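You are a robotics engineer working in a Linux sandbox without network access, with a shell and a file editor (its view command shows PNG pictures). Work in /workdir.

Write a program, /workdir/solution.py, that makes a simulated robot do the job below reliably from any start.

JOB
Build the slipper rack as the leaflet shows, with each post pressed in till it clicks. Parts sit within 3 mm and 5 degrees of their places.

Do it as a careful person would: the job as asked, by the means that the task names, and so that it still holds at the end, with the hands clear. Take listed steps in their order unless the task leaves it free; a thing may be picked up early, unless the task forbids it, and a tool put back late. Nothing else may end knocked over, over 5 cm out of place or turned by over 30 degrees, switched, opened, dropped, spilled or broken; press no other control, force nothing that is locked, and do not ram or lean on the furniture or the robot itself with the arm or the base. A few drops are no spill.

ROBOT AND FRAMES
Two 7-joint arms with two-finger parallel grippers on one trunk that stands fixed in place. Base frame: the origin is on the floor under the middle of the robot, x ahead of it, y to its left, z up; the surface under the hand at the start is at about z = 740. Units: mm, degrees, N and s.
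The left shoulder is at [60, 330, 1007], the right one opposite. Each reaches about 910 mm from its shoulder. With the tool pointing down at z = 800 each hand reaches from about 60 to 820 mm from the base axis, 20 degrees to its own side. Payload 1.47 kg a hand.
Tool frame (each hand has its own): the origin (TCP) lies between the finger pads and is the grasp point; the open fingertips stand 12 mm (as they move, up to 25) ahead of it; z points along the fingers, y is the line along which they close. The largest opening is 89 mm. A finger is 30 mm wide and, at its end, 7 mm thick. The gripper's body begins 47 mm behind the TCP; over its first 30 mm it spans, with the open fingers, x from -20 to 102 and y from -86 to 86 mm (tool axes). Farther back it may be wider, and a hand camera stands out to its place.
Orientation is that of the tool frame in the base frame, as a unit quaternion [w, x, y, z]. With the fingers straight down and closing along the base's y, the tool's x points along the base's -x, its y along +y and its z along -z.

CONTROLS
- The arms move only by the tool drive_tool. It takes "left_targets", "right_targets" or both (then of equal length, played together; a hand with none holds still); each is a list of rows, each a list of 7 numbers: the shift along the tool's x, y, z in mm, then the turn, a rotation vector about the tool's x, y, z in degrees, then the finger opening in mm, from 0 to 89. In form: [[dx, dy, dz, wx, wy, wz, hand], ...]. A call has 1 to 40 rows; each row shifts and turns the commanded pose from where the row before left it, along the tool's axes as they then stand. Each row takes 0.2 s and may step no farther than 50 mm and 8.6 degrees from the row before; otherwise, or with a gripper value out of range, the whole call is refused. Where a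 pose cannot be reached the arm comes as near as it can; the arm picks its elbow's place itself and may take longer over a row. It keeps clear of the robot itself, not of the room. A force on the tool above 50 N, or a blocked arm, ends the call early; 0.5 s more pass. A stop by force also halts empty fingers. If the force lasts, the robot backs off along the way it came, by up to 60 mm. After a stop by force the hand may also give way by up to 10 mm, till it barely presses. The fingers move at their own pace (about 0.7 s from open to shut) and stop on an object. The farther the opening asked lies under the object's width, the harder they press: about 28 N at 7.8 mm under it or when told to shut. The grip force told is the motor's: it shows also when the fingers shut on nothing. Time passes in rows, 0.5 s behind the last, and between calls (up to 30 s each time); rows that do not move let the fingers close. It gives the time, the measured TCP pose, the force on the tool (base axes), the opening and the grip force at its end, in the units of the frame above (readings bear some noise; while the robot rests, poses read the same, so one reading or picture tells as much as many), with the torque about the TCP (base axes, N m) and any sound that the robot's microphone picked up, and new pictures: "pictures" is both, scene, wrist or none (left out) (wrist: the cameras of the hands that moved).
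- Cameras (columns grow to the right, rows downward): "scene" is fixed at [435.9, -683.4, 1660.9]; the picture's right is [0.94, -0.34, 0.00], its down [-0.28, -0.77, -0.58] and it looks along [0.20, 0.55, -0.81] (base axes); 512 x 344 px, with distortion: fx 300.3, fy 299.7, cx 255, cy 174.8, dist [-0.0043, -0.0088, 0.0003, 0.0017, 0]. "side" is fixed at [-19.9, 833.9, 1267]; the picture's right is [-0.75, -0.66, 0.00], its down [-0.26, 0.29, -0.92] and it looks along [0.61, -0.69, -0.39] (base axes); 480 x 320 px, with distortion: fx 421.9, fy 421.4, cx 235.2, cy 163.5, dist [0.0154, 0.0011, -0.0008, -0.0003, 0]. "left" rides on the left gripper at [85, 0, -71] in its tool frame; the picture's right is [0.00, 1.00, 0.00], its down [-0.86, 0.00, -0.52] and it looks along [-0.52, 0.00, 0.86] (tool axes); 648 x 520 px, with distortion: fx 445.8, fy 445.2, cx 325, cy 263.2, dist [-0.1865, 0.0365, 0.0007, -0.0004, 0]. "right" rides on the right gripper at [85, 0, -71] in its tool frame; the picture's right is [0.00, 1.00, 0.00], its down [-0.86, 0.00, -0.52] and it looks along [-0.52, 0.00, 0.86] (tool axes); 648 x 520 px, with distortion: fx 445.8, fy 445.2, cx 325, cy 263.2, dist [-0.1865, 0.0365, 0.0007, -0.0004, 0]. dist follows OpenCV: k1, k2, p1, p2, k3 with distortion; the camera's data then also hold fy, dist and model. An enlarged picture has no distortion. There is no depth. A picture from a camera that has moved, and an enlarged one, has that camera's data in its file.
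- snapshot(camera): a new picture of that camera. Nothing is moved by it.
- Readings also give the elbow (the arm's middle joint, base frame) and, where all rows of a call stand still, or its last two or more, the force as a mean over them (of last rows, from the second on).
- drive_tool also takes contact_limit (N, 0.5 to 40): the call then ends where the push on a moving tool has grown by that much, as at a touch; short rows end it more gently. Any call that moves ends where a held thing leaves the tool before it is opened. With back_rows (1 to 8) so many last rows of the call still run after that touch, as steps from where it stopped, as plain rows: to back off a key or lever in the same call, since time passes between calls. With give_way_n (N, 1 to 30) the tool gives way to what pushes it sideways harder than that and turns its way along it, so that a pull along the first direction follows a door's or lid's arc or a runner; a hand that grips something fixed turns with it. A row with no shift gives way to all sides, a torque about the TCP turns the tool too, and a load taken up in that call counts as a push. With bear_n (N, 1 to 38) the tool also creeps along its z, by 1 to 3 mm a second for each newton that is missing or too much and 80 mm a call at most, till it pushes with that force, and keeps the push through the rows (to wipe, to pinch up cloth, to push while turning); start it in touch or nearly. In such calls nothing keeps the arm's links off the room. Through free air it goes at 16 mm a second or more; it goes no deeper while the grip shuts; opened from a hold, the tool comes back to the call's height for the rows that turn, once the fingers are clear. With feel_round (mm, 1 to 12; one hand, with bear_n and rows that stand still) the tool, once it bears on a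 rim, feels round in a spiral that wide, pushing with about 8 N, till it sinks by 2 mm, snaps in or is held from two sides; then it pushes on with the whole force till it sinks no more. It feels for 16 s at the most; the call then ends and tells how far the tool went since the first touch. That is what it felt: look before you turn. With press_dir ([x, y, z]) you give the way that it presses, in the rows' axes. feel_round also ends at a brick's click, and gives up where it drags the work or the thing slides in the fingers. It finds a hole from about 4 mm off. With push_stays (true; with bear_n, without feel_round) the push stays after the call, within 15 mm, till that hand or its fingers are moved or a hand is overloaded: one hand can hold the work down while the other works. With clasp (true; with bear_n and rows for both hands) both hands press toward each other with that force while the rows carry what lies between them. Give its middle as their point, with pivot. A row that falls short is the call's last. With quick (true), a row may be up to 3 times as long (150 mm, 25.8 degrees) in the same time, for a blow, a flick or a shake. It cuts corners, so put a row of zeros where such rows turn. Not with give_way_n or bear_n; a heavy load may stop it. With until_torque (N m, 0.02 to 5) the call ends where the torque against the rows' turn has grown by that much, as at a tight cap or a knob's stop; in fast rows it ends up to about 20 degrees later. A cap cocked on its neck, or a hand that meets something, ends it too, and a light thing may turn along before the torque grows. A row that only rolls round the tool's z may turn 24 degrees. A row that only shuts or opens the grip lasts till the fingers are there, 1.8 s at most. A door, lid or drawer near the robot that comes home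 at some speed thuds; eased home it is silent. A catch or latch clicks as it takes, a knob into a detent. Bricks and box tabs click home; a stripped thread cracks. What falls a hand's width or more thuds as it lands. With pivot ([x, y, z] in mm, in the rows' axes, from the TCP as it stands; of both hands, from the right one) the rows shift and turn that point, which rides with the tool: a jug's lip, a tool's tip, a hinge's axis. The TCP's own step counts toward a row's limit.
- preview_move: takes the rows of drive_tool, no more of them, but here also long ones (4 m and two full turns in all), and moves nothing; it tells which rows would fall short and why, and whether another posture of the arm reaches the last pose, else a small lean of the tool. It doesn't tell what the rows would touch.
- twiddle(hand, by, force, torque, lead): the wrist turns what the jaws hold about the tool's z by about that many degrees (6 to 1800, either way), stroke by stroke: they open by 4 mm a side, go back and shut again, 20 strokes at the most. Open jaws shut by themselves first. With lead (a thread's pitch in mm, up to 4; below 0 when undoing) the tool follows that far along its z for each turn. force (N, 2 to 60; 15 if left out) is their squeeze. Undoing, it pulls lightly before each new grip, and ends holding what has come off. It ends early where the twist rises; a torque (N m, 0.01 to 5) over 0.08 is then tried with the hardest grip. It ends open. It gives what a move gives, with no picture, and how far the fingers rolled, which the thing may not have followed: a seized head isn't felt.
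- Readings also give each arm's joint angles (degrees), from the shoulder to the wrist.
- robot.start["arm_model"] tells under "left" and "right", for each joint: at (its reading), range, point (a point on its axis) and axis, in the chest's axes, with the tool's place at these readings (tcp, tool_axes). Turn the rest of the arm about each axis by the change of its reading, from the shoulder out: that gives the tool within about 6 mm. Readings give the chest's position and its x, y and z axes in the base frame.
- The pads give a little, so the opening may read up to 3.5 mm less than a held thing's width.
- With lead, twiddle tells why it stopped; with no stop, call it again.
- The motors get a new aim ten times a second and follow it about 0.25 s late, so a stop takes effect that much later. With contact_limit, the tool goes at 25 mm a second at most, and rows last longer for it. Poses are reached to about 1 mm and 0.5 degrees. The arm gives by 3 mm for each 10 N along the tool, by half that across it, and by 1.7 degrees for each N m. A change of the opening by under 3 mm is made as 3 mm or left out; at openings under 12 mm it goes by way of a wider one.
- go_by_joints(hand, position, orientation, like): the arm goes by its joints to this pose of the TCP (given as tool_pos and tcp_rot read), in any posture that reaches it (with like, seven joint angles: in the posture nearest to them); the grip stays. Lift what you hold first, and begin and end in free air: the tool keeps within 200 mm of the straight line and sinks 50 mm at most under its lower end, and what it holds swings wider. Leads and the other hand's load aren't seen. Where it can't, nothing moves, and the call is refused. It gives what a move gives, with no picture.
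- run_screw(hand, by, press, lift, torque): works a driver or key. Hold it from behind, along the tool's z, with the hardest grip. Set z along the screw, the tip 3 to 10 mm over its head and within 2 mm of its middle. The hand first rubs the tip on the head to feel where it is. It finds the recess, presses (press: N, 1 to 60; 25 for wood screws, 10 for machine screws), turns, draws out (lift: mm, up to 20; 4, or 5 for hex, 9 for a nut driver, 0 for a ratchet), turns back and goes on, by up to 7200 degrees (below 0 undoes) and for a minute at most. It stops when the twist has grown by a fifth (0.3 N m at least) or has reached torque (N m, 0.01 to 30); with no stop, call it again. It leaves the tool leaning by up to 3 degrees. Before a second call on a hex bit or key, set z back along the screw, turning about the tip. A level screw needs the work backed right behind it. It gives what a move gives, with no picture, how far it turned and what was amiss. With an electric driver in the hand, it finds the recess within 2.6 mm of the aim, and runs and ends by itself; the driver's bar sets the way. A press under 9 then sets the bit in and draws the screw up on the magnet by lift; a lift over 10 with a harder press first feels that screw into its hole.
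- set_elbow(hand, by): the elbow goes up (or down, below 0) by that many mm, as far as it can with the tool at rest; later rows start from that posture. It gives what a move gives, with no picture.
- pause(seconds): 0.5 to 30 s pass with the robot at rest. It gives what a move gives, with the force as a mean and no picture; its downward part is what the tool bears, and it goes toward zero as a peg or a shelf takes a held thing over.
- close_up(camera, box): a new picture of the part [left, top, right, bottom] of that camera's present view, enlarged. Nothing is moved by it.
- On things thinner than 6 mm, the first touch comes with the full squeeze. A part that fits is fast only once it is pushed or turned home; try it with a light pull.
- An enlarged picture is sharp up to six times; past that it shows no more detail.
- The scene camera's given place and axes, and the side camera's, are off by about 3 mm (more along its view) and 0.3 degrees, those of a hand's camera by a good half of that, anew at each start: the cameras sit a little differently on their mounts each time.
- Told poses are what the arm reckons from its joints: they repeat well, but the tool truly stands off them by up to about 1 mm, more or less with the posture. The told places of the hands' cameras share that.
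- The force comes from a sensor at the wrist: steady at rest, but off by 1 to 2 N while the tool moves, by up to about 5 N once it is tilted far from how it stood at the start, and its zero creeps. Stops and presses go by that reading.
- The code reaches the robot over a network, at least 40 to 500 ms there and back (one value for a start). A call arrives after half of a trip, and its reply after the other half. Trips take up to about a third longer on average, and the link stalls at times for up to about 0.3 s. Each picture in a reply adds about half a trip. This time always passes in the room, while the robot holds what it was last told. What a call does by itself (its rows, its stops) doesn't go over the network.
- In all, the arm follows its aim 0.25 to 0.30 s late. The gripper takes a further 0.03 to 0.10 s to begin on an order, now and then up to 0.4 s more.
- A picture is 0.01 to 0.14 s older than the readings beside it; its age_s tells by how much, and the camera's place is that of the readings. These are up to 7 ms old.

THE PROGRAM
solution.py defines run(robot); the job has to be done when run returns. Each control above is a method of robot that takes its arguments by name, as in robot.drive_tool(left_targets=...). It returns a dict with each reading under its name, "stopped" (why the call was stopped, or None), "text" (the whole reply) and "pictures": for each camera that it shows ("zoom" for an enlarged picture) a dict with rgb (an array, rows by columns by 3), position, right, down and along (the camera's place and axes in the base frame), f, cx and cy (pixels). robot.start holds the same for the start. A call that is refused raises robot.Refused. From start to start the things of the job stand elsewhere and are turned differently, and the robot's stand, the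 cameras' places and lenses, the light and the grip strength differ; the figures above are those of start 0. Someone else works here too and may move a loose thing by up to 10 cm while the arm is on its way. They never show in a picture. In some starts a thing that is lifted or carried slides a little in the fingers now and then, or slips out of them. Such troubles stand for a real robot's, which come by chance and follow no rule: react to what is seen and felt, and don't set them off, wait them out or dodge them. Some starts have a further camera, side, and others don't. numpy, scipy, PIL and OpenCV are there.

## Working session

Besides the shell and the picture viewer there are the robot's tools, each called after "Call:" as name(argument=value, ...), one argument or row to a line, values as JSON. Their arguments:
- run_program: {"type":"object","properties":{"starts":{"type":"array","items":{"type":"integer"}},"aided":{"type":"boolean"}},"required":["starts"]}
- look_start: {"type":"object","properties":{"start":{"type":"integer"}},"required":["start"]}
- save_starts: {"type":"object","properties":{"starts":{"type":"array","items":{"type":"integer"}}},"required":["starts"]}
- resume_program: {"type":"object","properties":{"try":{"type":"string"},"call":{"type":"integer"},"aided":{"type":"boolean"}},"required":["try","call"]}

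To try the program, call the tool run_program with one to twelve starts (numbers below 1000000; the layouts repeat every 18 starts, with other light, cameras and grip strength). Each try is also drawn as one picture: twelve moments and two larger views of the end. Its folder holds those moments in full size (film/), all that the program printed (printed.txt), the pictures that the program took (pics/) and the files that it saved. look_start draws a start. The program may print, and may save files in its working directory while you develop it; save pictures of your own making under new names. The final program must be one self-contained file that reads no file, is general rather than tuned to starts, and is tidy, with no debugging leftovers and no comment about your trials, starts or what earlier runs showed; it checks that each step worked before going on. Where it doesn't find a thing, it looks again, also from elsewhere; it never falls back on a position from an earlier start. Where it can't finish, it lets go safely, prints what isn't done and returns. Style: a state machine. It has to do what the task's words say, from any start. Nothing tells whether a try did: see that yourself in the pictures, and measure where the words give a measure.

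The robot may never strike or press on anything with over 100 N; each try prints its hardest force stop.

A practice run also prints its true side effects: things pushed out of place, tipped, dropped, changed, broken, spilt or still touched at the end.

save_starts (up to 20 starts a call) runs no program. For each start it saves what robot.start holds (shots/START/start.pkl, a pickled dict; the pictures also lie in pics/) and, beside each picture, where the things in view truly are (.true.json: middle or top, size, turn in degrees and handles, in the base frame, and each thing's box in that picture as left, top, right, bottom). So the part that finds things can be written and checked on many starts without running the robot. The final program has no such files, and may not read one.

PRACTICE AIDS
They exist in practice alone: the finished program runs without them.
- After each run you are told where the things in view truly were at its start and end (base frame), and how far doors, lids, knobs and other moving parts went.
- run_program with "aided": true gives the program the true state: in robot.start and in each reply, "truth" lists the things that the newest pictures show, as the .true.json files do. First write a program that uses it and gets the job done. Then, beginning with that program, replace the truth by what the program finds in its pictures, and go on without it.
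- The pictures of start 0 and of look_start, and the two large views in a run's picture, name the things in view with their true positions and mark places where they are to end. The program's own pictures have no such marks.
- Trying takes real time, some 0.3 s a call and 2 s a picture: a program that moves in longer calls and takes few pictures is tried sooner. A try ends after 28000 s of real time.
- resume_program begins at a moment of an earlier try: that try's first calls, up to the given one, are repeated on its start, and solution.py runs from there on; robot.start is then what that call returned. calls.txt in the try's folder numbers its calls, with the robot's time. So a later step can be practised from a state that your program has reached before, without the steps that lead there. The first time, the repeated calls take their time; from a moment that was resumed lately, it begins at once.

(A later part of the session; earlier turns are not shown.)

```bash
cd /workdir && cat src/d_finding.py src/e_arm.py
```

```text
# ---------------------------------------------------------------------------------------------
# Finding things on the table
# ---------------------------------------------------------------------------------------------

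CELL = 2.0
MAP_X, MAP_Y = np.arange(260, 1100, CELL), np.arange(-720, 880, CELL)
MAP_CORNER = np.array([MAP_X[0], MAP_Y[0]])
FLAT = (6, 6, 0, 0, 0, 3)       # spreads for a thing that rests on the table
NOTCHED = 0.1                   # the least notch contrast of a side piece that stands


def disc(radius):
    size = 2 * int(radius / CELL) + 1
    return cv2.getStructuringElement(cv2.MORPH_ELLIPSE, (size, size))


def opened(mask, radius):
    return cv2.morphologyEx(mask.astype(np.uint8), cv2.MORPH_OPEN, disc(radius)) > 0


def largest_patch(mask):
    count, labels, stats, _ = cv2.connectedComponentsWithStats(mask.astype(np.uint8))
    if count < 2:
        return np.zeros(mask.shape, bool)
    return labels == 1 + np.argmax(stats[1:, cv2.CC_STAT_AREA])


def cells_of(points):
    return (points[..., 1::-1] - MAP_CORNER[::-1]) / CELL


def footprint(bodies, margin):
    mask = np.zeros((len(MAP_X), len(MAP_Y)), np.uint8)
    for body in bodies:
        cv2.fillConvexPoly(mask, cv2.convexHull(cells_of(body.skin()).round().astype(np.int32)), 1)
    return cv2.dilate(mask, disc(margin)) > 0


def room_in(mask):
    """For each cell, how far the mask reaches around it."""
    return cv2.distanceTransform(mask.astype(np.uint8), cv2.DIST_L2, 5) * CELL


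class TopView:
    """Views laid onto a level plane at some height over the table, as if seen from straight above."""

    def __init__(self, views, height):
        points = grid(MAP_X, MAP_Y, [TABLE_Z + height])
        total, weights = np.zeros((len(points), 3), np.float32), np.zeros(len(points), np.float32)
        for view in views:
            pixels = view.project(points)
            steepness = unit(view.camera.p - points)[:, 2]
            weight = (view.shows(pixels) * steepness ** 30).astype(np.float32)
            total += sample(view.image, pixels) * weight[:, None]
            weights += weight
        size = (len(MAP_X), len(MAP_Y))
        self.seen = (weights > 1e-12).reshape(size)
        self.image = (total / np.maximum(weights, 1e-12)[:, None]).reshape(*size, 3)

    def coloured(self, colour):
        return self.seen & has_colour(self.image, colour)

    def bare(self):
        """Where the table top itself shows."""
        image = np.log(cv2.blur(self.image, (3, 3)) + 1e-3)
        tint = length(image[..., [0, 2]] - image[..., 1:2])
        even = cv2.morphologyEx(image[..., 1], cv2.MORPH_GRADIENT, disc(4)) < 0.12
        return largest_patch(opened((tint < 0.09) & (image[..., 1] > -0.4) & even, 6))

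    def table(self):
        """The table top, with what stands on it."""
        bare, hull = self.bare().astype(np.uint8), np.zeros(self.seen.shape, np.uint8)
        if bare.any():
            cv2.fillConvexPoly(hull, cv2.convexHull(cv2.findNonZero(bare)), 1)
        hull = cv2.dilate(hull, disc(6)) > 0
        return hull & self.short_of_edge(hull, 180) & self.short_of_edge(hull, 90)

    def short_of_edge(self, hull, heading):
        """The cells short of the first long, straight edge towards a heading; the floor may look like the table."""
        image = np.log(cv2.blur(self.image, (3, 3)) + 0.05)
        step = length(cv2.morphologyEx(image, cv2.MORPH_GRADIENT, disc(2))) > 0.06
        cells = (cv2.dilate(hull.astype(np.uint8), disc(14)) > 0) & (room_in(self.seen) > 8)
        if not (hull.any() and cells.any()):
            return hull
        points = grid(MAP_X, MAP_Y, [0]).reshape(*hull.shape, 3)
        points -= points[hull].mean(0)
        edges = []
        for slant in np.arange(-6, 6.1, 0.5):
            lines = np.maximum(0, points[cells] @ direction(heading + slant) / CELL).astype(int)
            stepped, counts = np.bincount(lines, step[cells]), np.bincount(lines)
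            shares = stepped / np.maximum(counts, 200)
            edges += [(line * CELL, shares[line], slant) for line in np.flatnonzero(shares > 0.8) if line * CELL > 150]
        if not edges:
            return hull
        first = min(edges)[0]
        distance, _, slant = max((edge for edge in edges if edge[0] < first + 10), key=lambda edge: edge[1])
        return points @ direction(heading + slant) < distance

    def matches(self, body, colour, within, count, least):
        """Turned and shifted copies of a body at the origin that cover its colour best, the best first."""
        solids = [solid for solid in body.shape.solids if solid.colour == colour]
        skin = body.pose @ np.vstack([solid.skin(9.0) for solid in solids])
        half = int(length(skin[:, :2]).max() / CELL) + 8
        steps = np.arange(-half, half + 1) * CELL
        points = body.pose.inverse() @ grid(steps, steps, [skin[:, 2].mean()])
        distance = np.min([solid.distance(points) for solid in solids], axis=0).reshape(len(steps), -1)
        inside, ring = distance < 0, (distance > 5) & (distance < 13)
        template = (inside / inside.sum() - ring / ring.sum()).astype(np.float32)
        mask = (self.coloured(colour) & within).astype(np.float32)
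        yaws = np.arange(0, 180, 3.0)
        scores = np.array([cv2.filter2D(mask, -1, cv2.warpAffine(
            template, cv2.getRotationMatrix2D((half, half), yaw, 1), template.shape), borderType=cv2.BORDER_CONSTANT)
            for yaw in yaws])
        best, found = scores.max(0), []
        while len(found) < count and best.max() > least:
            row, column = np.unravel_index(best.argmax(), best.shape)
            place = level((MAP_X[row], MAP_Y[column], 0), yaws[scores[:, row, column].argmax()])
            found.append(body.moved(place))
            best[footprint(found[-1:], 14)] = 0
        return found


def notch_marks(views, pose, across):
    """How much a side piece's notches stand out from its top, along a line so far from its middle."""
    steps = []
    for view, notch in itertools.product(views, NOTCHES):
        pixels = view.project(pose @ grid(notch + np.array([-12, -3, 0, 3, 12]), [across], [BAR_HEIGHT]))
        if view.shows(pixels).all():
            colours = np.log(sample(view.image, pixels) + 0.05)
            steps.append(min(length(colours[1:4] - (colours[0] + colours[4]) / 2).mean(), 0.5))
    return np.mean(steps or 0.0)


def notch_contrast(views, pose):
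    """How much more a side piece's notches show on its +y side than on the other; near 0 where it has fallen over."""
    return notch_marks(views, pose, 6.2) - notch_marks(views, pose, -6.2)


def facing_right_way(views, pose):
    return pose if notch_contrast(views, pose) > 0 else pose @ level((0, 0, 0), 180)


def by_its_end(view, rod):
    """A rod's pose, shifted along the rod to where its shine ends at the end that is nearer to the camera."""
    side = np.sign((rod.inverse() @ view.camera.p)[0])
    steps, angles = np.arange(-20, 20.1, 0.25), np.radians(np.arange(-50, 51, 10))
    points = np.array([[(side * (ROD_HALF - 0.8 + step), ROD_RADIUS * np.sin(angle), ROD_RADIUS * np.cos(angle))
                        for angle in angles] for step in steps])
    shine = sample(view.channel("steel"), view.project(rod @ points)).mean(1)
    drop = shine[:-6] - shine[6:]
    if drop.max() < 0.06:
        raise Trouble("the rod's end is not to be seen")
    return rod @ Pose((side * steps[3:-3][drop.argmax()], 0, 0))


def by_its_cap(view, post):
    """A held post's pose, shifted along the post to where its cap's rim stands out all round, in light or shade."""
    slides, ring = np.arange(-6, 26, 0.5), direction(np.arange(3, 360, 6))
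    middles = np.outer(POST_LENGTH - slides, Z)[:, None]
    inner, outer = (np.log(0.05 + sample(view.image, view.project(post @ (middles + radius * ring))))
                    for radius in (CAP_RADIUS - 0.4, CAP_RADIUS + 0.3))
    contrast = np.log(0.01 + np.minimum(np.abs(inner - outer).max(-1), 0.4)).mean(1)
    return post @ Pose(-slides[np.argmax(contrast - 0.014 * np.abs(slides))] * Z)


def best_views(views, point):
    """The view that looks most steeply onto a point, as a list."""
    showing = [view for view in views if view.shows(view.project(point + grid([-40, 40], [-40, 40], [0]))).all()]
    return sorted(showing or views, key=lambda view: -unit(view.camera.p - point)[2])[:1]


def find(views, top, shape, colour, within, count, least):
    """Up to so many bodies of a shape that stand on the table."""
    found = top.matches(Body(shape, level((0, 0, TABLE_Z))), colour, within, count, least)
    for body in found:
        near = best_views(views, body.pose.p)
        body.pose = Fit(near, [body], [colour], body.pose, FLAT, reach=8).pose
        if shape in SIDE_PIECES:
            body.pose = facing_right_way(near, body.pose)
    return found


def find_lying(top, shape, within, count):
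    """Up to so many parts that may lie any way, roughly where they show in a top view."""
    looks, colour = LOOKS[shape]
    found = top.matches(Body(looks, ways_to_lie(shape)[0].shifted(TABLE_Z * Z)), colour, within, count, 0.2)
    return [Body(shape, body.pose) for body in found]


def measure_stray(views, part, others):
    """The pose of a part that lies any way and at any height, from two views."""
    shape, (looks, colour) = part.shape, LOOKS[part.shape]
    colours, within = looks.colours, footprint([part], 70)
    blanked = [view.without(others) for view in views]

    def agreement(height):
        return np.all([within, *(TopView([view], height).coloured(colour) for view in blanked)], axis=0).sum()

    height = max(range(10, int(views[0].camera.p[2] - TABLE_Z) - 200, 12), key=agreement)
    found = find_lying(TopView(blanked, height), shape, within, 1)
    if not found:
        raise Trouble(f"the {shape.name} is not where it was")
    spot = found[0].pose @ ways_to_lie(shape)[0].inverse()

    def settle(way):
        def fitted(lift, spreads):
            pose = spot.shifted(lift * Z) @ way
            fit = Fit(views, [Body(looks, pose)], colours, Pose(pose @ middle_of(shape), spot.R), spreads, others)
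            return fit, fit.motion @ pose

        free = fitted(max(0, height - (way @ middle_of(shape))[2] - 10), (6, 6, 8, 0, 6, 3))
        resting = fitted(0, (6, 6, 0.2, 0, 0, 3)) if shape in SIDE_PIECES else free
        return resting if resting[0].share > 0.88 * free[0].share else free

    fits = [settle(way) for way in ways_to_lie(shape)]
    fit, pose = max(fits, key=lambda result: overlap(blanked, Body(looks, result[1]), colours))
    if not fit.good(0.4):
        raise Trouble(f"it is not clear how the {shape.name} lies")
    if shape in SIDE_PIECES and abs(pose.R[2, 2]) > 0.7:
        (_, standing), (_, upside_down) = fits[:2]
        return facing_right_way(views, standing) if notch_marks(views, standing, 0) > NOTCHED else upside_down
    return pose.shifted(-SHINE_LIFT * Z) if colour == "steel" else pose


def is_taken(view, body, table):
    """Whether a view shows some part where a body is to stand."""
    top = TopView([view], 14)
    parts = np.any([top.coloured(colour) for colour in ("teal", "pink", "black")], axis=0)
    return (opened(parts, 4) & footprint([body], 10) & (room_in(table) > 14)).sum() * CELL ** 2 > 60


def find_leaflet(views, table, known):
    """Steps around the leaflet, the large thing on the table that is no part of the kit and leans away."""
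    strange = table & ~footprint(known, 20)
    tops = [TopView([view], 0) for view in views]
    strange &= np.any([top.seen for top in tops], axis=0) & ~np.any([top.bare() for top in tops], axis=0)
    patch = np.argwhere(largest_patch(opened(strange, 30))) * CELL + MAP_CORNER
    if len(patch) * CELL ** 2 < 8000:
        return []
    foot, steps = patch[:, 0].min(), []
    for step in range(4):
        ys = patch[patch[:, 0] < foot + 30 * step + 60, 1]
        steps.append(Box((foot + 30 * step, foot + 200), (ys.min(), ys.max()), (68 * step, 68 * (step + 1))))
    return [Body(Shape("leaflet", steps), Pose(TABLE_Z * Z))]


# ---------------------------------------------------------------------------------------------
# The arms
# ---------------------------------------------------------------------------------------------

TOOL_LENGTH, WRIST_OFFSET, ARM_LENGTH = 247.0, 76.0, 648.0
MOST_TWIST = 145.0      # of the hand, from the heading at which its camera is farthest from the shoulder
MOST_WINDING = 90.0     # of the upper arm about its own length
PARKED_JOINTS = [-25.0, 10.0, 0.0, 100.0, 0.0, 75.0, 0.0]
OPEN, SHUT = 89.0, 0.0
ROWS_IN_CALL = 40


class Trouble(Exception):
    """A step did not go as it should."""


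class Refusal(Trouble):
    """The robot refused a move, and nothing moved."""


def hand_frame(heading, pitch=0.0, roll=0.0):
    """Fingers down, camera towards the heading; with pitch, the fingers point towards the heading too."""
    return turn(heading * Z) @ turn(-pitch * Y) @ turn(roll * X) @ np.diag([1.0, -1.0, -1.0])


def heading_and_lean(frame):
    lean = turn_onto(-Z, frame[:, 2])
    return bearing((turn(-lean) @ frame)[:, 0]), lean


def backed_off(pose, distance):
    return pose @ Pose((0, 0, -distance))


def eye_at(point, heading=0.0):
    """The hand's pose at which its camera looks straight down from a point."""
    frame = hand_frame(heading, CAMERA_SLANT)
    return Pose(point - frame @ CAMERA_MOUNT.p, frame)


class Arm:
    def __init__(self, robot, side):
        self.robot, self.side = robot, side
        self.sign = 1 if side == "left" else -1
        self.shoulder = np.array([60.0, 330.0 * self.sign, 1007.0])
        self.calibration = Calibration()
        self.grip = OPEN        # the opening asked for
        self.held = None        # the held part, in the tool's frame
        self.clicked = False
        self.table_colour = None
        self.read(robot.start)

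    # What the arm can reach

    def wrist(self, points, axes):
        flange = points - TOOL_LENGTH * axes
        back = self.shoulder - flange
        return flange + WRIST_OFFSET * unit(back - axes * (back * axes).sum(-1, keepdims=True))

    def slack(self, points, axes):
        """How much farther the arm could stretch with the TCP at these points and the fingers along these axes."""
        return ARM_LENGTH - length(self.wrist(points, axes) - self.shoulder)

    def outward(self, point):
        return bearing(point - self.shoulder)

    def twist(self, pose):
        return wrap(heading_and_lean(pose.R)[0] - self.outward(backed_off(pose, TOOL_LENGTH / 2).p))

    def strain(self, pose):
        """How awkward it is to work at a pose and a little above it; infinite where it cannot be done."""
        slack, twist = self.slack(pose.p + np.outer([0, 40], Z), pose.R[:, 2]).min(), abs(self.twist(pose))
        lean = angle_between(pose.R[:, 2], -Z)
        if slack < 10 or twist > MOST_TWIST or lean > 46:
            return np.inf
        return max(0, 40 - slack) * 0.7 + max(0, twist - 100) * 0.2 + twist * 0.02 + lean

    def within_reach(self, pose):
        inward = -direction(self.outward(pose.p))
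        for pull in range(0, 400, 5):
            if self.slack(pose.p + pull * inward, pose.R[:, 2]) > 10:
                break
        return pose.shifted(pull * inward)

    def clearance(self, pose, opening, obstacles, held=None):
        """The least gap between the arm at a pose, with what it holds, and the table or the obstacles' points."""
        hand, local = hand_shape(opening), pose.inverse() @ obstacles
        gaps = [40.0, (pose @ hand.skin)[:, 2].min() - TABLE_Z + 5]
        near = local[(np.abs(local - (25, 0, -130)) < (125, 135, 195)).all(1)]
        if len(near):
            gaps.append(hand.distance(near).min())
        wrist = self.wrist(pose.p, pose.R[:, 2])
        high = obstacles[obstacles[:, 2] > min(wrist[2], self.shoulder[2]) - 100]
        if len(high):
            elbow = (wrist + self.shoulder) / 2 + 60 * Z
            gaps.append(Cylinder(wrist, elbow, 1).distance(high).min() - 60)
        if held:
            skin = held.skin()
            near = local[((local > skin.min(0) - 30) & (local < skin.max(0) + 30)).all(1)]
            gaps.append((pose @ skin)[:, 2].min() - TABLE_Z + 5)
            if len(near):
                gaps.append(held.distance(near).min())
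        return min(gaps)

    # Talking to the robot

    def read(self, reply):
        w, x, y, z = reply[f"{self.side}_tcp_rot"]
        self.told = Pose(reply[f"{self.side}_tool_pos"], Rotation.from_quat([x, y, z, w]).as_matrix())
        self.force = np.array(reply[f"{self.side}_contact_force"], float)
        self.opening = reply[f"{self.side}_gripper_width"]
        joints = reply[f"{self.side}_joint angles"]
        self.winding, self.wrist_angle = abs(joints[2]), self.sign * joints[6]
        self.stopped = reply.get("stopped")
        heard = [line for line in reply.get("text", "").splitlines() if "heard" in line]
        self.clicked |= any("snap" in line or "click" in line for line in heard)

    @property
    def pose(self):
        return self.calibration.true(self.told)

    def call(self, steps, **options):
        rows = [[*map(float, step), self.grip] for step in steps]
        return self.order(self.robot.drive_tool, **{f"{self.side}_targets": rows}, **options)

    def order(self, control, **arguments):
        try:
            reply = control(**arguments)
        except self.robot.Refused as refusal:
            raise Refusal(f"the robot refused a move ({refusal})") from None
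        self.read(reply)
        if self.held and self.opening < GRIPS[self.held.shape][2] - 5:
            name, self.held = self.held.shape.name, None
            raise Trouble(f"the {name} slipped out of the fingers")
        return reply

    def rest(self, rows=2, **options):
        return self.call(np.zeros((rows, 6)), **options)

    def set_grip(self, opening):
        self.grip = float(opening)
        self.rest(1)

    def look(self):
        picture = self.rest(pictures="wrist")["pictures"][self.side]
        view = View(picture, self.calibration, round(self.opening), self.table_colour)
        self.told = view.told
        if self.table_colour is None:
            self.table_colour = view.table_colour
        return view

    def look_from(self, pose, bodies, opening=None):
        """Takes a picture from a pose, or from as far above it as the bodies demand."""
        obstacles, width = skins(bodies), round(self.opening if opening is None else opening)
        for height in range(0, 300, 15):
            eye = self.within_reach(pose.shifted(height * Z))
            if self.clearance(eye, width, obstacles, self.held) > 4:
                break
        self.travel(eye, bodies, opening)
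        return self.look()

    # Moving

    def trace(self, corners, step=32.0):
        """Poses along straight lines from the present pose, turning the way that keeps the wrist off its limit."""
        def state(pose, near):
            heading, lean = heading_and_lean(pose.R)
            twist = self.twist(pose)
            return np.r_[pose.p, lean, self.outward(pose.p) + wrap(heading - twist - self.outward(pose.p))
                         + near + wrap(twist - near)]

        poses, last = [], state(self.pose, self.wrist_angle)
        for index, corner in enumerate(corners):
            unturned = index == 0 and length(turn_vector(corner.R @ self.pose.R.T)) < 5
            new = state(corner, self.wrist_angle if unturned else 0)
            count = int(np.ceil(max(length(new[:3] - last[:3]) / step, length(new[3:] - last[3:]) / 7, 1e-6)))
            for now in np.linspace(last, new, count + 1)[1:]:
                poses.append(Pose(now[:3], turn(now[3:6]) @ hand_frame(now[6])))
            last = new
        return poses

    def follow(self, poses, settle=0, **options):
        """Drives through the poses; tells whether nothing stopped it."""
        told = [self.told, *map(self.calibration.told, poses)]
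        steps = [a.inverse() @ b for a, b in zip(told, told[1:])]
        steps = [np.r_[step.p, turn_vector(step.R)] for step in steps] + [np.zeros(6)] * settle
        for first in range(0, len(steps), ROWS_IN_CALL):
            self.call(steps[first:first + ROWS_IN_CALL], **options)
            if self.stopped:
                return False
        return True

    def slide(self, *corners, step=16.0):
        """Moves in straight lines through free air."""
        if not self.follow(self.trace(corners, step), settle=1):
            raise Trouble(f"the {self.side} hand was stopped on its way")

    def rise(self, height):
        self.slide(self.within_reach(self.pose.shifted(height * Z)))

    def feel(self, goal, limit, step=2.0):
        """Moves slowly to the goal, or until the push against the hand has grown by the limit."""
        return self.follow(self.trace([goal], step), contact_limit=limit)

    def bear(self, force, rows):
        """Pushes straight down with a force, giving way to all sides."""
        self.rest(rows, bear_n=force, give_way_n=1.5, press_dir=[*map(float, -Z @ self.told.R)])

    def wipe(self, shift, force):
        """Moves along a shift while it pushes straight down with a force."""
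        count = int(length(shift) / 5)
        steps = [np.zeros(6)] * 3 + [np.r_[shift @ self.told.R / count, 0, 0, 0]] * count
        self.call(steps, bear_n=force, press_dir=[*map(float, -Z @ self.told.R)])

    def wiggle(self, shift):
        """Shifts to and fro, keeping up its push."""
        self.call(np.outer([1, 0, 0, -1, -1, 0, 0, 1, 0], np.r_[shift @ self.told.R, 0, 0, 0]))

    def travel(self, goal, bodies, opening=None):
        if self.winding > MOST_WINDING:
            self.park(bodies)
        self.grip = self.grip if opening is None else float(opening)
        self.cross(goal, bodies)

    def cross(self, goal, bodies):
        """Goes up, across and down to the goal, as low as keeps the arm well clear of the bodies."""
        obstacles, width = skins(bodies), round(self.opening if self.held else max(self.opening, self.grip))

        def gap(poses):
            return min(self.clearance(pose, width, obstacles, self.held) for pose in poses)

        start, routes = self.pose, []
        at_ends = min(gap([start, goal]), 10) - 1
        for height in max(start.p[2], goal.p[2]) + np.array([0, 25, 50, 80, 110, 150, 200, 260, 330]):
            up, over = (self.within_reach(pose.shifted((height - pose.p[2]) * Z)) for pose in (start, goal))
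            poses = self.trace([up, over, goal])
            across = [pose for pose in poses if pose.p[2] > height - 1]
            routes.append((min(gap(across) - 20, gap(poses) - at_ends), poses))
            if routes[-1][0] >= 0:
                break
        shortfall, poses = max(routes, key=lambda route: route[0])
        if shortfall < 0 and gap(poses) < min(at_ends, 2):
            raise Trouble(f"the {self.side} hand has no free way")
        if not self.follow(poses, settle=1):
            raise Trouble(f"the {self.side} hand was stopped on its way")
        for _ in range(2):
            if length(self.pose.p - goal.p) > 1.5 or length(turn_vector(self.pose.R @ goal.R.T)) > 0.6:
                self.slide(goal)
        if length(self.pose.p - goal.p) > 8:
            raise Trouble(f"the {self.side} hand cannot get to its goal")

    def park(self, bodies):
        """Goes aside. The upper arm stands upright there, so it can unwind while the hand stays where it is."""
        goal = Pose((480, 540 * self.sign, 1060), hand_frame(25 * self.sign))
        if length(self.pose.p - goal.p) > 20 or self.winding > 45:
            self.cross(goal, bodies)
        if self.winding > 45:
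            x, y, z, w = map(float, Rotation.from_matrix(goal.R).as_quat())
            with contextlib.suppress(Refusal):      # the arm can work on as it is
                self.order(self.robot.go_by_joints, hand=self.side, position=goal.p.tolist(),
                           orientation=[w, x, y, z], like=PARKED_JOINTS)
```

```bash
cd /workdir && cat src/a_geometry.py src/c_vision.py
```

```text
"""Builds the slipper rack in the leaflet's order.

The left hand sets posts and side pieces, the right hand lays rods. Parts are found by fitting their outlines
to the hand cameras' pictures, led in by feel and pressed home, each post until it clicks. After a mishap the
table is looked over again; a part that has fallen over is set upright by passing it between the hands.
Units are mm, degrees and N, in the robot's base frame unless said otherwise.
"""
import contextlib
import copy
import functools
import itertools

import cv2
import numpy as np
from scipy.optimize import least_squares
from scipy.spatial.transform import Rotation

# ---------------------------------------------------------------------------------------------
# Geometry
# ---------------------------------------------------------------------------------------------

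X, Y, Z = np.eye(3)


def turn(vector):
    return Rotation.from_rotvec(vector, degrees=True).as_matrix()


def turn_vector(matrix):
    return Rotation.from_matrix(matrix).as_rotvec(degrees=True)


def squared(matrix):
    """The nearest true rotation."""
    return Rotation.from_matrix(matrix).as_matrix()


def wrap(angle, period=360):
    return (angle + period / 2) % period - period / 2


def direction(angle):
    angle = np.radians(angle)
    return np.stack([np.cos(angle), np.sin(angle), 0 * angle], -1)


def bearing(vector):
    return np.degrees(np.arctan2(vector[1], vector[0]))


def length(vector):
    return np.linalg.norm(vector, axis=-1)


def unit(vector):
    return vector / np.maximum(length(vector), 1e-9)[..., None]


def angle_between(a, b):
    return np.degrees(np.arctan2(length(np.cross(a, b)), np.dot(a, b)))


def turn_onto(a, b):
    """The smallest turn that lays direction a onto direction b, as a rotation vector."""
    return unit(np.cross(a, b)) * angle_between(a, b)


class Pose:
    """A rigid transform; `pose @ other` chains poses or maps points."""

    def __init__(self, p=(0, 0, 0), R=np.eye(3)):
        self.p, self.R = np.array(p, float), R

    def __matmul__(self, other):
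        if isinstance(other, Pose):
            return Pose(self.R @ other.p + self.p, self.R @ other.R)
        return np.asarray(other, float) @ self.R.T + self.p

    def inverse(self):
        return Pose(-self.R.T @ self.p, self.R.T)

    def shifted(self, shift):
        return Pose(self.p + shift, self.R)

    def changed(self, change):
        """Shifted by change[:3] and turned about its origin by change[3:], in the outer axes."""
        return Pose(self.p + change[:3], turn(change[3:]) @ self.R)

    @property
    def yaw(self):
        return bearing(self.R[:, 0])


def level(p, yaw=0.0):
    return Pose(p, turn(yaw * Z))


def spread(low, high, spacing):
    """Points at the middles of equal stretches of about this spacing."""
    count = max(1, int(round((high - low) / spacing)))
    return low + (np.arange(count) + 0.5) * (high - low) / count


def span(half, spacing):
    return np.linspace(-half, half, int(np.ceil(2 * half / spacing)) + 1)


def grid(*axes):
    return np.stack(np.meshgrid(*axes, indexing="ij"), -1).reshape(-1, len(axes))


def slab(origin, rays, half):
    with np.errstate(divide="ignore", invalid="ignore"):
        a, b = (-half - origin) / rays, (half - origin) / rays
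    return np.fmin(a, b), np.fmax(a, b)


class Box:
    def __init__(self, xs, ys, zs, colour=None):
        bounds = np.array([xs, ys, zs], float)
        self.pose, self.half = Pose(bounds.mean(1)), np.ptp(bounds, axis=1) / 2
        self.colour = colour

    def distance(self, points):
        over = np.abs(points - self.pose.p) - self.half
        return length(np.maximum(over, 0)) + np.minimum(over.max(-1), 0)

    def entry(self, eye, rays):
        """How far each ray goes before it enters the solid; infinite where it misses."""
        near, far = slab(eye - self.pose.p, rays, self.half)
        near, far = near.max(1), far.min(1)
        return np.where((near < far) & (far > 0), near, np.inf)

    def edges(self, eye, spacing):
        """Points on the edges, with the edges' directions."""
        points, tangents = [], []
        for axis, half in enumerate(self.half):
            axes = [[-h, h] for h in self.half]
            axes[axis] = spread(-half, half, spacing)
            points.append(grid(*axes))
            tangents.append(np.tile(np.eye(3)[axis], (len(points[-1]), 1)))
        return self.pose @ np.vstack(points), np.vstack(tangents)

    def skin(self, spacing):
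        points = grid(*(span(h, spacing) for h in self.half))
        return self.pose @ points[(np.abs(points) > self.half - 1e-6).any(1)]


class Cylinder:
    def __init__(self, start, end, radius, colour=None):
        start, end = np.array(start, float), np.array(end, float)
        self.pose = Pose((start + end) / 2, turn(turn_onto(Z, end - start)))
        self.half, self.radius, self.colour = length(end - start) / 2, radius, colour

    def distance(self, points):
        local = (points - self.pose.p) @ self.pose.R
        side, end = length(local[..., :2]) - self.radius, np.abs(local[..., 2]) - self.half
        return np.hypot(np.maximum(side, 0), np.maximum(end, 0)) + np.minimum(np.maximum(side, end), 0)

    def entry(self, eye, rays):
        """How far each ray goes before it enters the solid; infinite where it misses."""
        eye, rays = (eye - self.pose.p) @ self.pose.R, rays @ self.pose.R
        a, b = (rays[:, :2] ** 2).sum(1) + 1e-12, rays[:, :2] @ eye[:2]
        square = b * b - a * (eye[:2] @ eye[:2] - self.radius ** 2)
        root = np.sqrt(np.maximum(square, 0))
        near, far = slab(eye[2], rays[:, 2], self.half)
        near, far = np.maximum(near, (-b - root) / a), np.minimum(far, (-b + root) / a)
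        return np.where((near < far) & (far > 0), near, np.inf)

    def edges(self, eye, spacing):
        """Points on the rims and on the flanks as seen from the eye, with their directions."""
        eye = (eye - self.pose.p) @ self.pose.R
        angles = spread(0, 2 * np.pi, spacing / self.radius)
        graze = np.arccos(min(1.0, self.radius / max(length(eye[:2]), 1e-6)))
        rims = grid(angles, [-self.half, self.half])
        flanks = grid(np.arctan2(eye[1], eye[0]) + np.array([-graze, graze]),
                      spread(-self.half, self.half, 2 * spacing))
        round_rims = np.c_[-np.sin(rims[:, 0]), np.cos(rims[:, 0]), np.zeros(len(rims))]
        tangents = np.vstack([round_rims, np.tile(Z, (len(flanks), 1))])
        return self.at(np.vstack([rims, flanks])), tangents @ self.pose.R.T

    def skin(self, spacing):
        return self.at(grid(np.radians(np.arange(0, 360, 45)), span(self.half, spacing)))

    def at(self, angle_and_height):
        angle, height = angle_and_height.T
        return self.pose @ np.c_[self.radius * np.cos(angle), self.radius * np.sin(angle), height]


class Shape:
    """A union of solids, in its own frame."""

    def __init__(self, name, solids):
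        self.name, self.solids = name, solids
        self.colours = {solid.colour for solid in solids}
        self.skin = np.vstack([solid.skin(9.0) for solid in solids])

    def distance(self, points):
        return np.min([solid.distance(points) for solid in self.solids], axis=0)

    def entry(self, eye, rays):
        return np.min([solid.entry(eye, rays) for solid in self.solids], axis=0)


class Body:
    """A shape at a pose."""

    def __init__(self, shape, pose):
        self.shape, self.pose = shape, pose

    def skin(self):
        return self.pose @ self.shape.skin

    def distance(self, points):
        return self.shape.distance(self.pose.inverse() @ points)

    def moved(self, motion):
        return Body(self.shape, motion @ self.pose)

    def entry(self, eye, rays):
        return self.shape.entry(self.pose.inverse() @ eye, rays @ self.pose.R)


def skins(bodies):
    return np.vstack([np.zeros((0, 3)), *(body.skin() for body in bodies)])


# ---------------------------------------------------------------------------------------------
# Seeing
# ---------------------------------------------------------------------------------------------

CAMERA_MOUNT = Pose((85, 0, -71), turn(31.16 * -Y) @ turn(90 * Z))
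CAMERA_SLANT = 31.0

# For each colour: weights for red, green and blue, the table being (1, 1, 1), and the weighted
# sum above which a pixel has the colour.
COLOURS = {"black": ((-0.33, -0.34, -0.33), -0.48),
           "bright": ((0.33, 0.34, 0.33), 0.48),
           "teal": ((-1.0, 0.95, -0.27), -0.13),
           "pink": ((0.5, -1.0, 0.5), 0.14),
           "wood": ((1.0, 0.0, -1.0), 0.16),
           "steel": ((-0.5, -0.5, 1.0), 0.07),
           "cap": ((-0.3, -0.5, 1.0), 0.26)}


def colour_excess(image, colour):
    """How much each pixel has of a colour; above 0 where it has that colour."""
    weights, threshold = COLOURS[colour]
    return image @ np.float32(weights) - np.float32(threshold)


def has_colour(image, colour):
    if colour == "teal":        # its edges are told by their darkness too, but its patches by their hue alone
        return image @ np.float32([-1, 0.5, 0.5]) > 0.16
    return colour_excess(image, colour) > 0


def tint(colours):
    return np.log(colours[..., [0, 2]] / colours[..., 1:2])


def table_colour(rgb, usual):
    """The table's colour in a picture. Without a usual colour for this camera, the table must fill most of it."""
    pixels = cv2.blur(rgb.astype(np.float32), (5, 5))[::4, ::4].reshape(-1, 3) + 1
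    light = pixels.mean(1)
    pixels = pixels[light > 0.7 * np.percentile(light, 90)]
    if usual is None:
        usual = np.median(pixels, axis=0)
    alike = length(tint(pixels) - tint(usual)) < 0.07
    return np.median(pixels[alike], axis=0) if alike.sum() > 200 else usual


def sample(image, pixels):
    pixels = pixels.astype(np.float32)
    flat = pixels.reshape(-1, 2)
    width = 1024
    padded = np.zeros((-(-len(flat) // width) * width, 2), np.float32)
    padded[:len(flat)] = flat
    values = cv2.remap(image, padded.reshape(-1, width, 2), None, cv2.INTER_LINEAR, borderMode=cv2.BORDER_REPLICATE)
    return values.reshape(len(padded), -1)[:len(flat)].reshape(pixels.shape[:-1] + image.shape[2:])


class Calibration:
    """How a hand's camera sits off its told place, and how the hand is tilted against its told pose."""

    def __init__(self, change=np.zeros(8)):
        self.mount = CAMERA_MOUNT @ Pose().changed(change[:6])
        self.tilt = turn(np.r_[change[6:8], 0])

    def true(self, told):
        return Pose(told.p, self.tilt @ told.R)

    def told(self, true):
        return Pose(true.p, self.tilt.T @ true.R)


class View:
    """A hand camera's picture, with the hand's pose and what the fingers hide of it."""

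    def __init__(self, picture, calibration, opening, usual_colour):
        axes = np.array([picture[key] for key in ("right", "down", "along")], float).T
        self.told = Pose(picture["position"], squared(axes)) @ CAMERA_MOUNT.inverse()
        self.calibrate(calibration)
        self.focal = np.array([picture["f"], picture.get("fy", picture["f"])])
        self.centre = np.array([picture["cx"], picture["cy"]])
        self.distortion = np.array(picture.get("dist", np.zeros(5)), float)
        self.rgb = picture["rgb"]
        self.size = np.array(self.rgb.shape[1::-1])
        self.table_colour = table_colour(self.rgb, usual_colour)
        self.image = self.rgb.astype(np.float32) / self.table_colour.astype(np.float32)
        self.hidden = np.zeros(self.rgb.shape[:2], np.float32)
        self.channels = {}
        for solid in fingers(opening):
            self.cover(self.tool @ solid.pose @ grid(*([-h - 1.5, h + 1.5] for h in solid.half)))

    def calibrate(self, calibration):
        self.tool = calibration.true(self.told)
        self.camera = self.tool @ calibration.mount

    def project(self, points, camera=None):
        local = (camera or self.camera).inverse() @ points
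        x, y = np.clip(np.moveaxis(local[..., :2] / np.maximum(local[..., 2:], 1e-3), -1, 0), -1.6, 1.6)
        k1, k2, p1, p2, k3 = self.distortion
        r2 = x * x + y * y
        gain = 1 + r2 * (k1 + r2 * (k2 + r2 * k3))
        bent = np.stack([x * gain + 2 * p1 * x * y + p2 * (r2 + 2 * x * x),
                         y * gain + p1 * (r2 + 2 * y * y) + 2 * p2 * x * y], -1)
        return bent * self.focal + self.centre

    def rays(self, pixels):
        matrix = np.array([[self.focal[0], 0, self.centre[0]], [0, self.focal[1], self.centre[1]], [0, 0, 1]])
        flat = cv2.undistortPointsIter(np.array(pixels, float).reshape(-1, 1, 2), matrix, self.distortion,
                                       None, None, (cv2.TERM_CRITERIA_COUNT, 12, 0)).reshape(-1, 2)
        return unit(np.c_[flat, np.ones(len(flat))]) @ self.camera.R.T

    def cover(self, points, margin=0):
        hull = cv2.convexHull(self.project(points).astype(np.int32))
        cv2.fillConvexPoly(self.hidden, hull, 1)
        if margin:
            cv2.polylines(self.hidden, [hull], True, 1, 2 * margin)

    def without(self, bodies, margin=3):
        """The same view, with the bodies blanked out by so many pixels around them."""
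        view = copy.copy(self)
        view.hidden = self.hidden.copy()
        for body in bodies:
            for solid in body.shape.solids:
                view.cover(body.pose @ solid.skin(40.0), margin)
        return view

    def shows(self, pixels, margin=3):
        inside = ((pixels >= margin) & (pixels < self.size - 1 - margin)).all(-1)
        return inside & (sample(self.hidden, pixels) < 0.01)

    def unblocked(self, points, blockers):
        """Which points no body stands in front of."""
        rays, free = unit(points - self.camera.p), np.ones(len(points), bool)
        for body in blockers:
            free &= body.entry(self.camera.p, rays) > length(points - self.camera.p) - 2.0
        return free

    def channel(self, colour):
        if colour not in self.channels:
            self.channels[colour] = colour_excess(self.image, colour)
        return self.channels[colour]

    def outline(self, body, colour, blockers):
        """Visible points on the outline of a body's solids of one colour, with outward normals in the picture."""
        solids = [solid for solid in body.shape.solids if solid.colour == colour]
        eye = body.pose.inverse() @ self.camera.p
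        spacing = np.clip(3.0 * length(eye) / self.focal[0], 0.8, 3.0)
        points, tangents = (np.vstack(part) for part in zip(*(solid.edges(eye, spacing) for solid in solids)))
        pixels = self.project(body.pose @ points)
        along = self.project(body.pose @ (points + 0.05 * tangents)) - pixels
        keep = self.shows(pixels) & (length(along) > 1e-4)
        points, pixels, normals = points[keep], pixels[keep], unit(along[keep])[:, ::-1] * (1, -1)
        if not len(points):
            return points, pixels, normals

        def covered(offset):
            rays = self.rays(pixels + offset * normals) @ body.pose.R
            return np.isfinite(np.min([solid.entry(eye, rays) for solid in solids], axis=0))

        ahead, behind = covered(0.3), covered(-0.3)
        normals = normals * np.where(ahead, -1, 1)[:, None]
        keep = (ahead != behind) & ~covered(3.0) & self.shows(pixels + 4 * normals, 0)
        points, pixels, normals = points[keep], pixels[keep], normals[keep]
        keep = self.unblocked(body.pose @ points, [body, *blockers])
        return points[keep], pixels[keep], normals[keep]

    def nearest_edges(self, colour, pixels, normals, reach):
        """How far along each normal the colour ends, and whether it clearly does so."""
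        steps = np.arange(-reach - 2, reach + 2.01, 0.5)
        path = pixels[:, None] + steps[:, None] * normals[:, None]
        profile = cv2.GaussianBlur(sample(self.channel(colour), path), (5, 1), 1.0)
        inner, outer = profile[:, :-8], profile[:, 8:]
        drop = profile[:, 2:-6] - profile[:, 6:-2]
        fitting = (inner > -0.02) & (outer < 0.6 * inner + 0.02) & self.shows(path[:, 8:], 0)
        worth = drop * fitting * (1 - 0.4 * (steps[4:-4] / reach) ** 2) / (1 + np.maximum(outer, 0) / 0.06)
        best = np.clip(worth.argmax(1), 1, drop.shape[1] - 2)
        rows = np.arange(len(best))
        before, peak, after = (drop[rows, best + k] for k in (-1, 0, 1))
        fraction = np.clip(0.5 * (before - after) / np.minimum(before - 2 * peak + after, -1e-6), -1, 1)
        return steps[4:-4][best] + 0.5 * fraction, fitting[rows, best] & (peak > 0.035)


class Edges:
    """A body's outline in one view, matched to the picture's edges."""

    def __init__(self, view, body, colour, blockers, reach):
        self.view = view
        points, pixels, normals = view.outline(body, colour, blockers)
        self.expected = len(points)
        offsets, found = np.zeros(0), np.zeros(0, bool)
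        if self.expected:
            offsets, found = view.nearest_edges(colour, pixels, normals, reach)
        self.points, self.normals = body.pose @ points[found], normals[found]
        self.pixels = pixels[found] + offsets[found, None] * self.normals
        self.doubt = np.hypot(0.65, 0.15 * view.focal[0] / length(self.points - view.camera.p))

    def misses(self, motion, bloom=0.0, camera=None):
        """How far the edges lie off the outline once the body has moved so, as a multiple of their doubt."""
        outside = ((self.pixels - self.view.project(motion @ self.points, camera)) * self.normals).sum(1)
        return (outside - bloom) / self.doubt


def presence(views, body, colour, blockers):
    """The share of a body's outline that shows where it should, in the view that shows the most of it."""
    edges = [Edges(view, body, colour, blockers, 4) for view in views]
    return max(len(edge.points) / max(edge.expected, 12) for edge in edges)


def overlap(views, body, colours):
    """How well a body's silhouette agrees with the patches of its colours around it, from 0 to 1."""
    both = either = 0
    for view in views:
        near = np.zeros(view.hidden.shape, np.uint8)
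        hull = cv2.convexHull(view.project(body.skin()).astype(np.int32))
        cv2.polylines(cv2.fillConvexPoly(near, hull, 1), [hull], True, 1, 20)
        rows, columns = np.nonzero((near > 0) & (view.hidden == 0))
        if len(rows):
            rays = view.rays(np.c_[columns, rows])
            inside = np.isfinite(body.entry(view.camera.p, rays))
            coloured = np.any([has_colour(view.image[rows, columns], colour) for colour in colours], axis=0)
            both, either = both + (inside & coloured).sum(), either + (inside | coloured).sum()
    return both / max(1, either)


def solve(misses, spreads, first, worth):
    """The change that makes the misses least, given how far each of its numbers may be off (0: not at all).

    Neighbouring edges err together, so all of them count only as much as `worth` independent ones.
    """
    spreads = np.array(spreads, float)
    free = spreads > 0

    def expand(scaled):
        change = np.zeros(len(spreads))
        change[free] = scaled * spreads[free]
        return change

    def cost(scaled):
        miss = misses(expand(scaled))
        weight = min(1.0, worth / max(1, len(miss)))
        return np.r_[np.sign(miss) * np.sqrt(weight * np.log1p((miss / cost.scale) ** 2)), scaled]

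    scaled = first[free] / spreads[free]
    for cost.scale in (4.0, 1.0):
        scaled = least_squares(cost, scaled, method="lm", max_nfev=40 * len(scaled)).x
    return expand(scaled)


class Fit:
    """The pose at which a rigid group of bodies matches the views best.

    The bodies stand where they are thought to be, and so does `frame`, which rides with them. `spreads` tells
    how far they may be shifted and turned from there, along and about the frame's axes.
    """

    def __init__(self, views, bodies, colours, frame, spreads, blockers=(), reach=10):
        def motion(change):
            return frame @ Pose().changed(change[:6]) @ frame.inverse()

        def misses(change):
            further = motion(change) @ self.motion.inverse()
            return np.concatenate([edge.misses(further, change[6]) for edge in self.edges])

        frame = Pose(frame.p, squared(frame.R))
        self.motion, self.change = Pose(), np.zeros(7)
        for search in (reach, reach / 2 + 1, 4, 3):
            moved = [body.moved(self.motion) for body in bodies]
            self.edges = [Edges(view, body, colour, [*moved, *blockers], search)
                          for view in views for body in moved for colour in colours if colour in body.shape.colours]
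            self.change = solve(misses, [*spreads, 0.4], self.change, 60)
            self.matched = int((np.abs(misses(self.change)) < 1.8).sum())
            self.motion = motion(self.change)
        self.pose = self.motion @ frame
        self.share = self.matched / max(1, sum(edge.expected for edge in self.edges))

    def good(self, share=0.6, matched=40):
        return self.share >= share and self.matched >= matched


def calibrate(views, base):
    """A hand's calibration from several views of the base, and the share of the edges that it explains."""
    def base_at(change):
        return base.changed(np.r_[change[8:10], 0, 0, 0, change[10]])

    def misses(change):
        trial, motion = Calibration(change), base_at(change) @ pose.inverse()
        return np.concatenate([edge.misses(motion, change[11], trial.true(edge.view.told) @ trial.mount)
                               for edge in edges])

    change = np.zeros(12)
    for search in (14, 8, 6, 4, 3):
        pose = base_at(change)
        for view in views:
            view.calibrate(Calibration(change))
        edges = [Edges(view, Body(BASE, pose), "black", (), search) for view in views]
        change = solve(misses, [1, 1, 1, 0.1, 0.1, 0.1, 0.2, 0.2, 5, 5, 2, 0.2], change, 2000)
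    return Calibration(change), (np.abs(misses(change)) < 2.2).sum() / max(1, sum(edge.expected for edge in edges))
```

```bash
cd /workdir && ls runs | tail -20 && cat dev/pm.py && cat dev/devlog.py && cat dev/drop.py && cat resume.py && cat dev/st.py dev/off.py dev/x2.py; df -h /workdir | tail -1
```

```text
042_start141
042_start142
042_start143
042_start144
042_start145
042_start146
042_start147
043_start141
044_start148
044_start149
044_start150
044_start151
044_start152
044_start153
044_start154
044_start155
044_start156
044_start157
044_start158
044_start159
# pm.py cols scale run name... : montage of a run's pics
import sys,cv2,numpy as np
cols,sc,run=int(sys.argv[1]),float(sys.argv[2]),sys.argv[3];ims=[]
for n in sys.argv[4:]:
    im=cv2.resize(cv2.imread(f'/workdir/runs/{run}/pics/{n}.png'),None,fx=sc,fy=sc,interpolation=cv2.INTER_AREA if sc<1 else cv2.INTER_CUBIC);cv2.putText(im,n,(3,14),0,.5,(0,255,255),1);ims.append(im)
while len(ims)%cols: ims.append(ims[0]*0)
cv2.imwrite('/workdir/v/a.png',np.vstack([np.hstack(ims[i:i+cols]) for i in range(0,len(ims),cols)]))
# ---- development logging ----
import pickle,re,time as _time,traceback
_LOG=open('log.txt','w');_V=[];_S={'t':0,'n':0,'state':''}
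np.set_printoptions(precision=1,suppress=True,linewidth=200)
def log(*a): print(*a,file=_LOG,flush=True)
def _pp(P):
    h,l=heading_and_lean(P.R) if P.R[2,2]<0 else (P.yaw,turn_onto(Z,P.R[:,2]));return '%s h%.1f l%.1f'%(P.p,h,length(l))
_order=Arm.order
def order(self,control,**k):
    def c(**kk):
        rep=control(**kk);_S['n']+=1;_S['t']=rep['t'];_S['rep']=rep;return rep
    try: return _order(self,c,**k)
    finally:
        rep=_S['rep']
        ex=[l[:42] if "force on the tool changed" in l else l[:260] for l in rep['text'].split('\n') if not l.startswith(('left_','right_','chest','t:','left joints','right joints')) and l.strip()]
        log('    #%d %s n%d'%(_S['n'],self.side[0],len(k.get(self.side+'_targets',()))),_pp(self.pose),'F',self.force,'w',self.opening,'J',*[round(x) for x in rep[self.side+'_joint angles']],ex or '')
Arm.order=order
_pres=presence
def presence(views,body,*a):
    r=_pres(views,body,*a);_S.setdefault('pres',[]).append('%s%.2f'%(body.shape.name[0],r));return r
_look=Arm.look
def look(self):
    v=_look(self);b=_S['B']
    _V.append(dict(state=_S['state'],side=self.side,pic=_S['rep']['pictures'][self.side],opening=round(self.opening),usual=self.table_colour,cal=(self.calibration.mount.p,self.calibration.mount.R,self.calibration.tilt),
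        bodies=[(x.shape.name,x.pose.p,x.pose.R,x in b.rack(),b.move is not None and x is b.move.part) for x in b.bodies() if x.shape.name!='leaflet'],held=self.held and (self.held.shape.name,self.held.pose.p,self.held.pose.R),truth=_S['rep'].get('truth')))
    v.index=len(_V)-1;return v
Arm.look=look
_fit=Fit.__init__
def fit(self,views,bodies,colours,*a,**k):
    _fit(self,views,bodies,colours,*a,**k)
    log('   fit v%s %s %s'%([getattr(v,'index',None) for v in views],bodies[0].shape.name,'+'.join(colours)),self.change,'share %.2f n %d'%(self.share,self.matched),_pp(self.pose))
Fit.__init__=fit
_cal=calibrate
def calibrate(views,base):
    c,s=_cal(views,base);log('   cal',c.mount.p,turn_vector(CAMERA_MOUNT.R.T@c.mount.R)*10,turn_vector(c.tilt)*10,'share %.2f'%s);return c,s
import io,base64,zlib
_ST=[]
def _names():
    d={k:v for k,v in globals().items() if isinstance(v,Shape)}
    d.update({'P%d'%i:p for i,p in enumerate(PLACES)});return d
def _dump(b):
    ids={id(v):k for k,v in _names().items()};ids[id(b.left.robot)]='robot'
    ids.update({id(v):'C'+k for k,v in globals().items() if isinstance(v,type) and v.__module__==__name__})
    class P(pickle.Pickler):
        def persistent_id(_,o): return ids.get(id(o))
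    f=io.BytesIO();P(f,2).dump(b);return zlib.compress(f.getvalue())
def _load(data,robot):
    d=_names();d['robot']=robot
    class U(pickle.Unpickler):
        def persistent_load(_,k): return d[k] if k in d else globals()[k[1:]]
    return U(io.BytesIO(zlib.decompress(data))).load()
def _wrap(name):
    f=getattr(Builder,name)
    def g(self,*a):
        if _S.get('pres'): log('   presence',*_S.pop('pres'))
        _S['state']=name;_S['B']=self;m=self.move
        if name!='recover': _ST.append((_S['n'],name,_dump(self)))
        log('>',name,'t',_S['t'],'call',_S['n'],*(a or ()),*([m.part.shape.name,m.part.pose.p,'->',m.goal.p] if m and name in('locate',) else []))
        return f(self,*a)
    setattr(Builder,name,g)
for _n in 'survey arrange calibrate choose locate grasp set_down align insert press recover finish search inspect give_up find_rack put_back withdraw report tidy turn_over drag'.split():
    if hasattr(Builder,_n): _wrap(_n)
_run=run
def run(robot):
    try:
        if '_RESUME' in globals():
            _S['n'],name,data=_RESUME;b=_load(data,robot);_S['B']=b;b.__dict__.setdefault('failed_grasps',[])
            if 'experiment' in globals(): experiment(b)
            else: b.run(getattr(b,name))
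        else: _run(robot)
    except Exception: log(traceback.format_exc());print('CRASH',traceback.format_exc()[-300:])
    finally: pickle.dump(_V,open('views.pkl','wb'));pickle.dump(_ST,open('states.pkl','wb'))
_ms=measure_stray
def measure_stray(views,part,others):
    p=_ms(views,part,others);b=Body(part.shape,p)
    log('   stray',part.shape.name,'mid',p@middle_of(part.shape),'axis',long_axis(b)*10,'roll',round(bearing(p.R[2,:0:-1])),'notch %.2f'%notch_contrast(views,p));return p
_lf=Arm.look_from
def look_from(self,pose,*a):
    v=_lf(self,pose,*a)
    if v.tool.p[2]-pose.p[2]>7: log('   eye raised',round(v.tool.p[2]-pose.p[2]))
    return v
Arm.look_from=look_from
# ---- forced drops ----
import random
_D={'rng':None,'left':0,'count':None,'held':False}
_P={'pink':0.45,'teal':0.25,'rod':0.15,'post':0.1,'base':0.2}
_call=Arm.call
def call(self,steps,**o):
    if _D['rng'] is None:
        _D['rng']=random.Random(str(self.robot.start['pictures']['scene']['position']) if self.robot.start.get('pictures') else 1);_D['left']=3
    r=_D['rng']
    if _S['state']=='grasp' and self.held and not _D['held']:
        _D['count']=r.randint(2,25) if _D['left'] and r.random()<_P[self.held.shape.name] else None
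    if _S['state']=='grasp': _D['held']=bool(self.held)
    if self.held and _D['count'] is not None and not o.get('contact_limit') and not o.get('bear_n'):
        if _D['count']<len(steps):
            k=min(_D['count'],36);_D['count']=None;_D['left']-=1
            rows=[[*map(float,s),0.0] for s in steps[:k+2]]+[[0.0]*7]*2
            rows=[list(x) for x in rows]
            for x in rows[k:k+3]: x[6]=self.opening+10
            log('   DROP',self.held.shape.name,'in',_S['state'])
            held,self.held=self.held,None
            self.order(self.robot.drive_tool,**{self.side+'_targets':rows})
            self.held=held
            return self.order(self.robot.drive_tool,**{self.side+'_targets':[[0.0]*7]})
        _D['count']-=len(steps)
    return _call(self,steps,**o)
Arm.call=call
# resume.py run call [state] [extra files]: build solution.py that resumes from the saved state
import sys,pickle,subprocess
run,call=sys.argv[1],int(sys.argv[2]);extra=[a for a in sys.argv[3:] if a.endswith('.py')];name=[a for a in sys.argv[3:] if not a.endswith('.py')]
st=[s for s in pickle.load(open(f'runs/{run}/states.pkl','rb')) if s[0]==call and (not name or s[1]==name[0])]
print([s[:2] for s in st])
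open('dev/_resume.py','w').write('_RESUME=%r\n'%(st[0],))
subprocess.run(['python','build.py','dev/devlog.py','dev/_resume.py',*extra])
from off import *
import io,zlib,sol
def names():
    d={k:v for k,v in vars(sol).items() if isinstance(v,Shape)}
    d.update({'P%d'%i:p for i,p in enumerate(PLACES)});d['robot']=None;return d
def states(run): return pickle.load(open(f'/workdir/runs/{run}/states.pkl','rb'))
def builder(data):
    d=names()
    class U(pickle.Unpickler):
        def persistent_load(_,k): return d[k] if k in d else getattr(sol,k[1:])
    return U(io.BytesIO(zlib.decompress(data))).load()
import sys,pickle,json,glob,subprocess,time
sys.path.insert(0,'/workdir/dev')
open('/workdir/dev/sol.py','w').write(''.join(open(f).read() for f in sorted(glob.glob('/workdir/src/*.py'))))
from sol import *
np.set_printoptions(precision=2,suppress=True,linewidth=160)
def truth(s):
    seen={}
    for f in glob.glob(f'/workdir/shots/{s%18}/pics/*.true.json'):
        for t in json.load(open(f))['things']: seen[(t['name'],tuple(t['centre']))]=t
    out={}
    for k in sorted(seen): out.setdefault(k[0].split()[0] if 'side' in k[0] else k[0].split()[1],[]).append(seen[k])
    return out
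def draw(view,edges=(),sc=2,mask=True):
    im=cv2.resize(view.rgb[:,:,::-1],None,fx=sc,fy=sc,interpolation=cv2.INTER_CUBIC)
    if mask:
        cs,_=cv2.findContours(cv2.resize(view.hidden,None,fx=sc,fy=sc).astype(np.uint8),cv2.RETR_LIST,cv2.CHAIN_APPROX_SIMPLE);cv2.drawContours(im,cs,-1,(255,0,0),1)
    for e in edges:
        if e.view is not view: continue
        m=e.misses(Pose())
        for p,mm in zip(e.pixels,m): cv2.circle(im,tuple(((p+.5)*sc-.5).round().astype(int)),1,(0,255,0) if abs(mm)<1 else (0,0,255),-1)
    return im
def experiment(b):
    # run until no strays are left and one more part is built
    choose=Builder.choose;seen={}
    def c(self):
        if not self.strays and not self.unpressed:
            seen.setdefault('n',len(self.built))
            if len(self.built)>seen['n']: return self.finish
        return choose(self)
    Builder.choose=c;b.troubles=min(b.troubles,2)
    b.run(getattr(b,_RESUME[1]))
/dev/vda        252G  4.8G   77G   6% /
```

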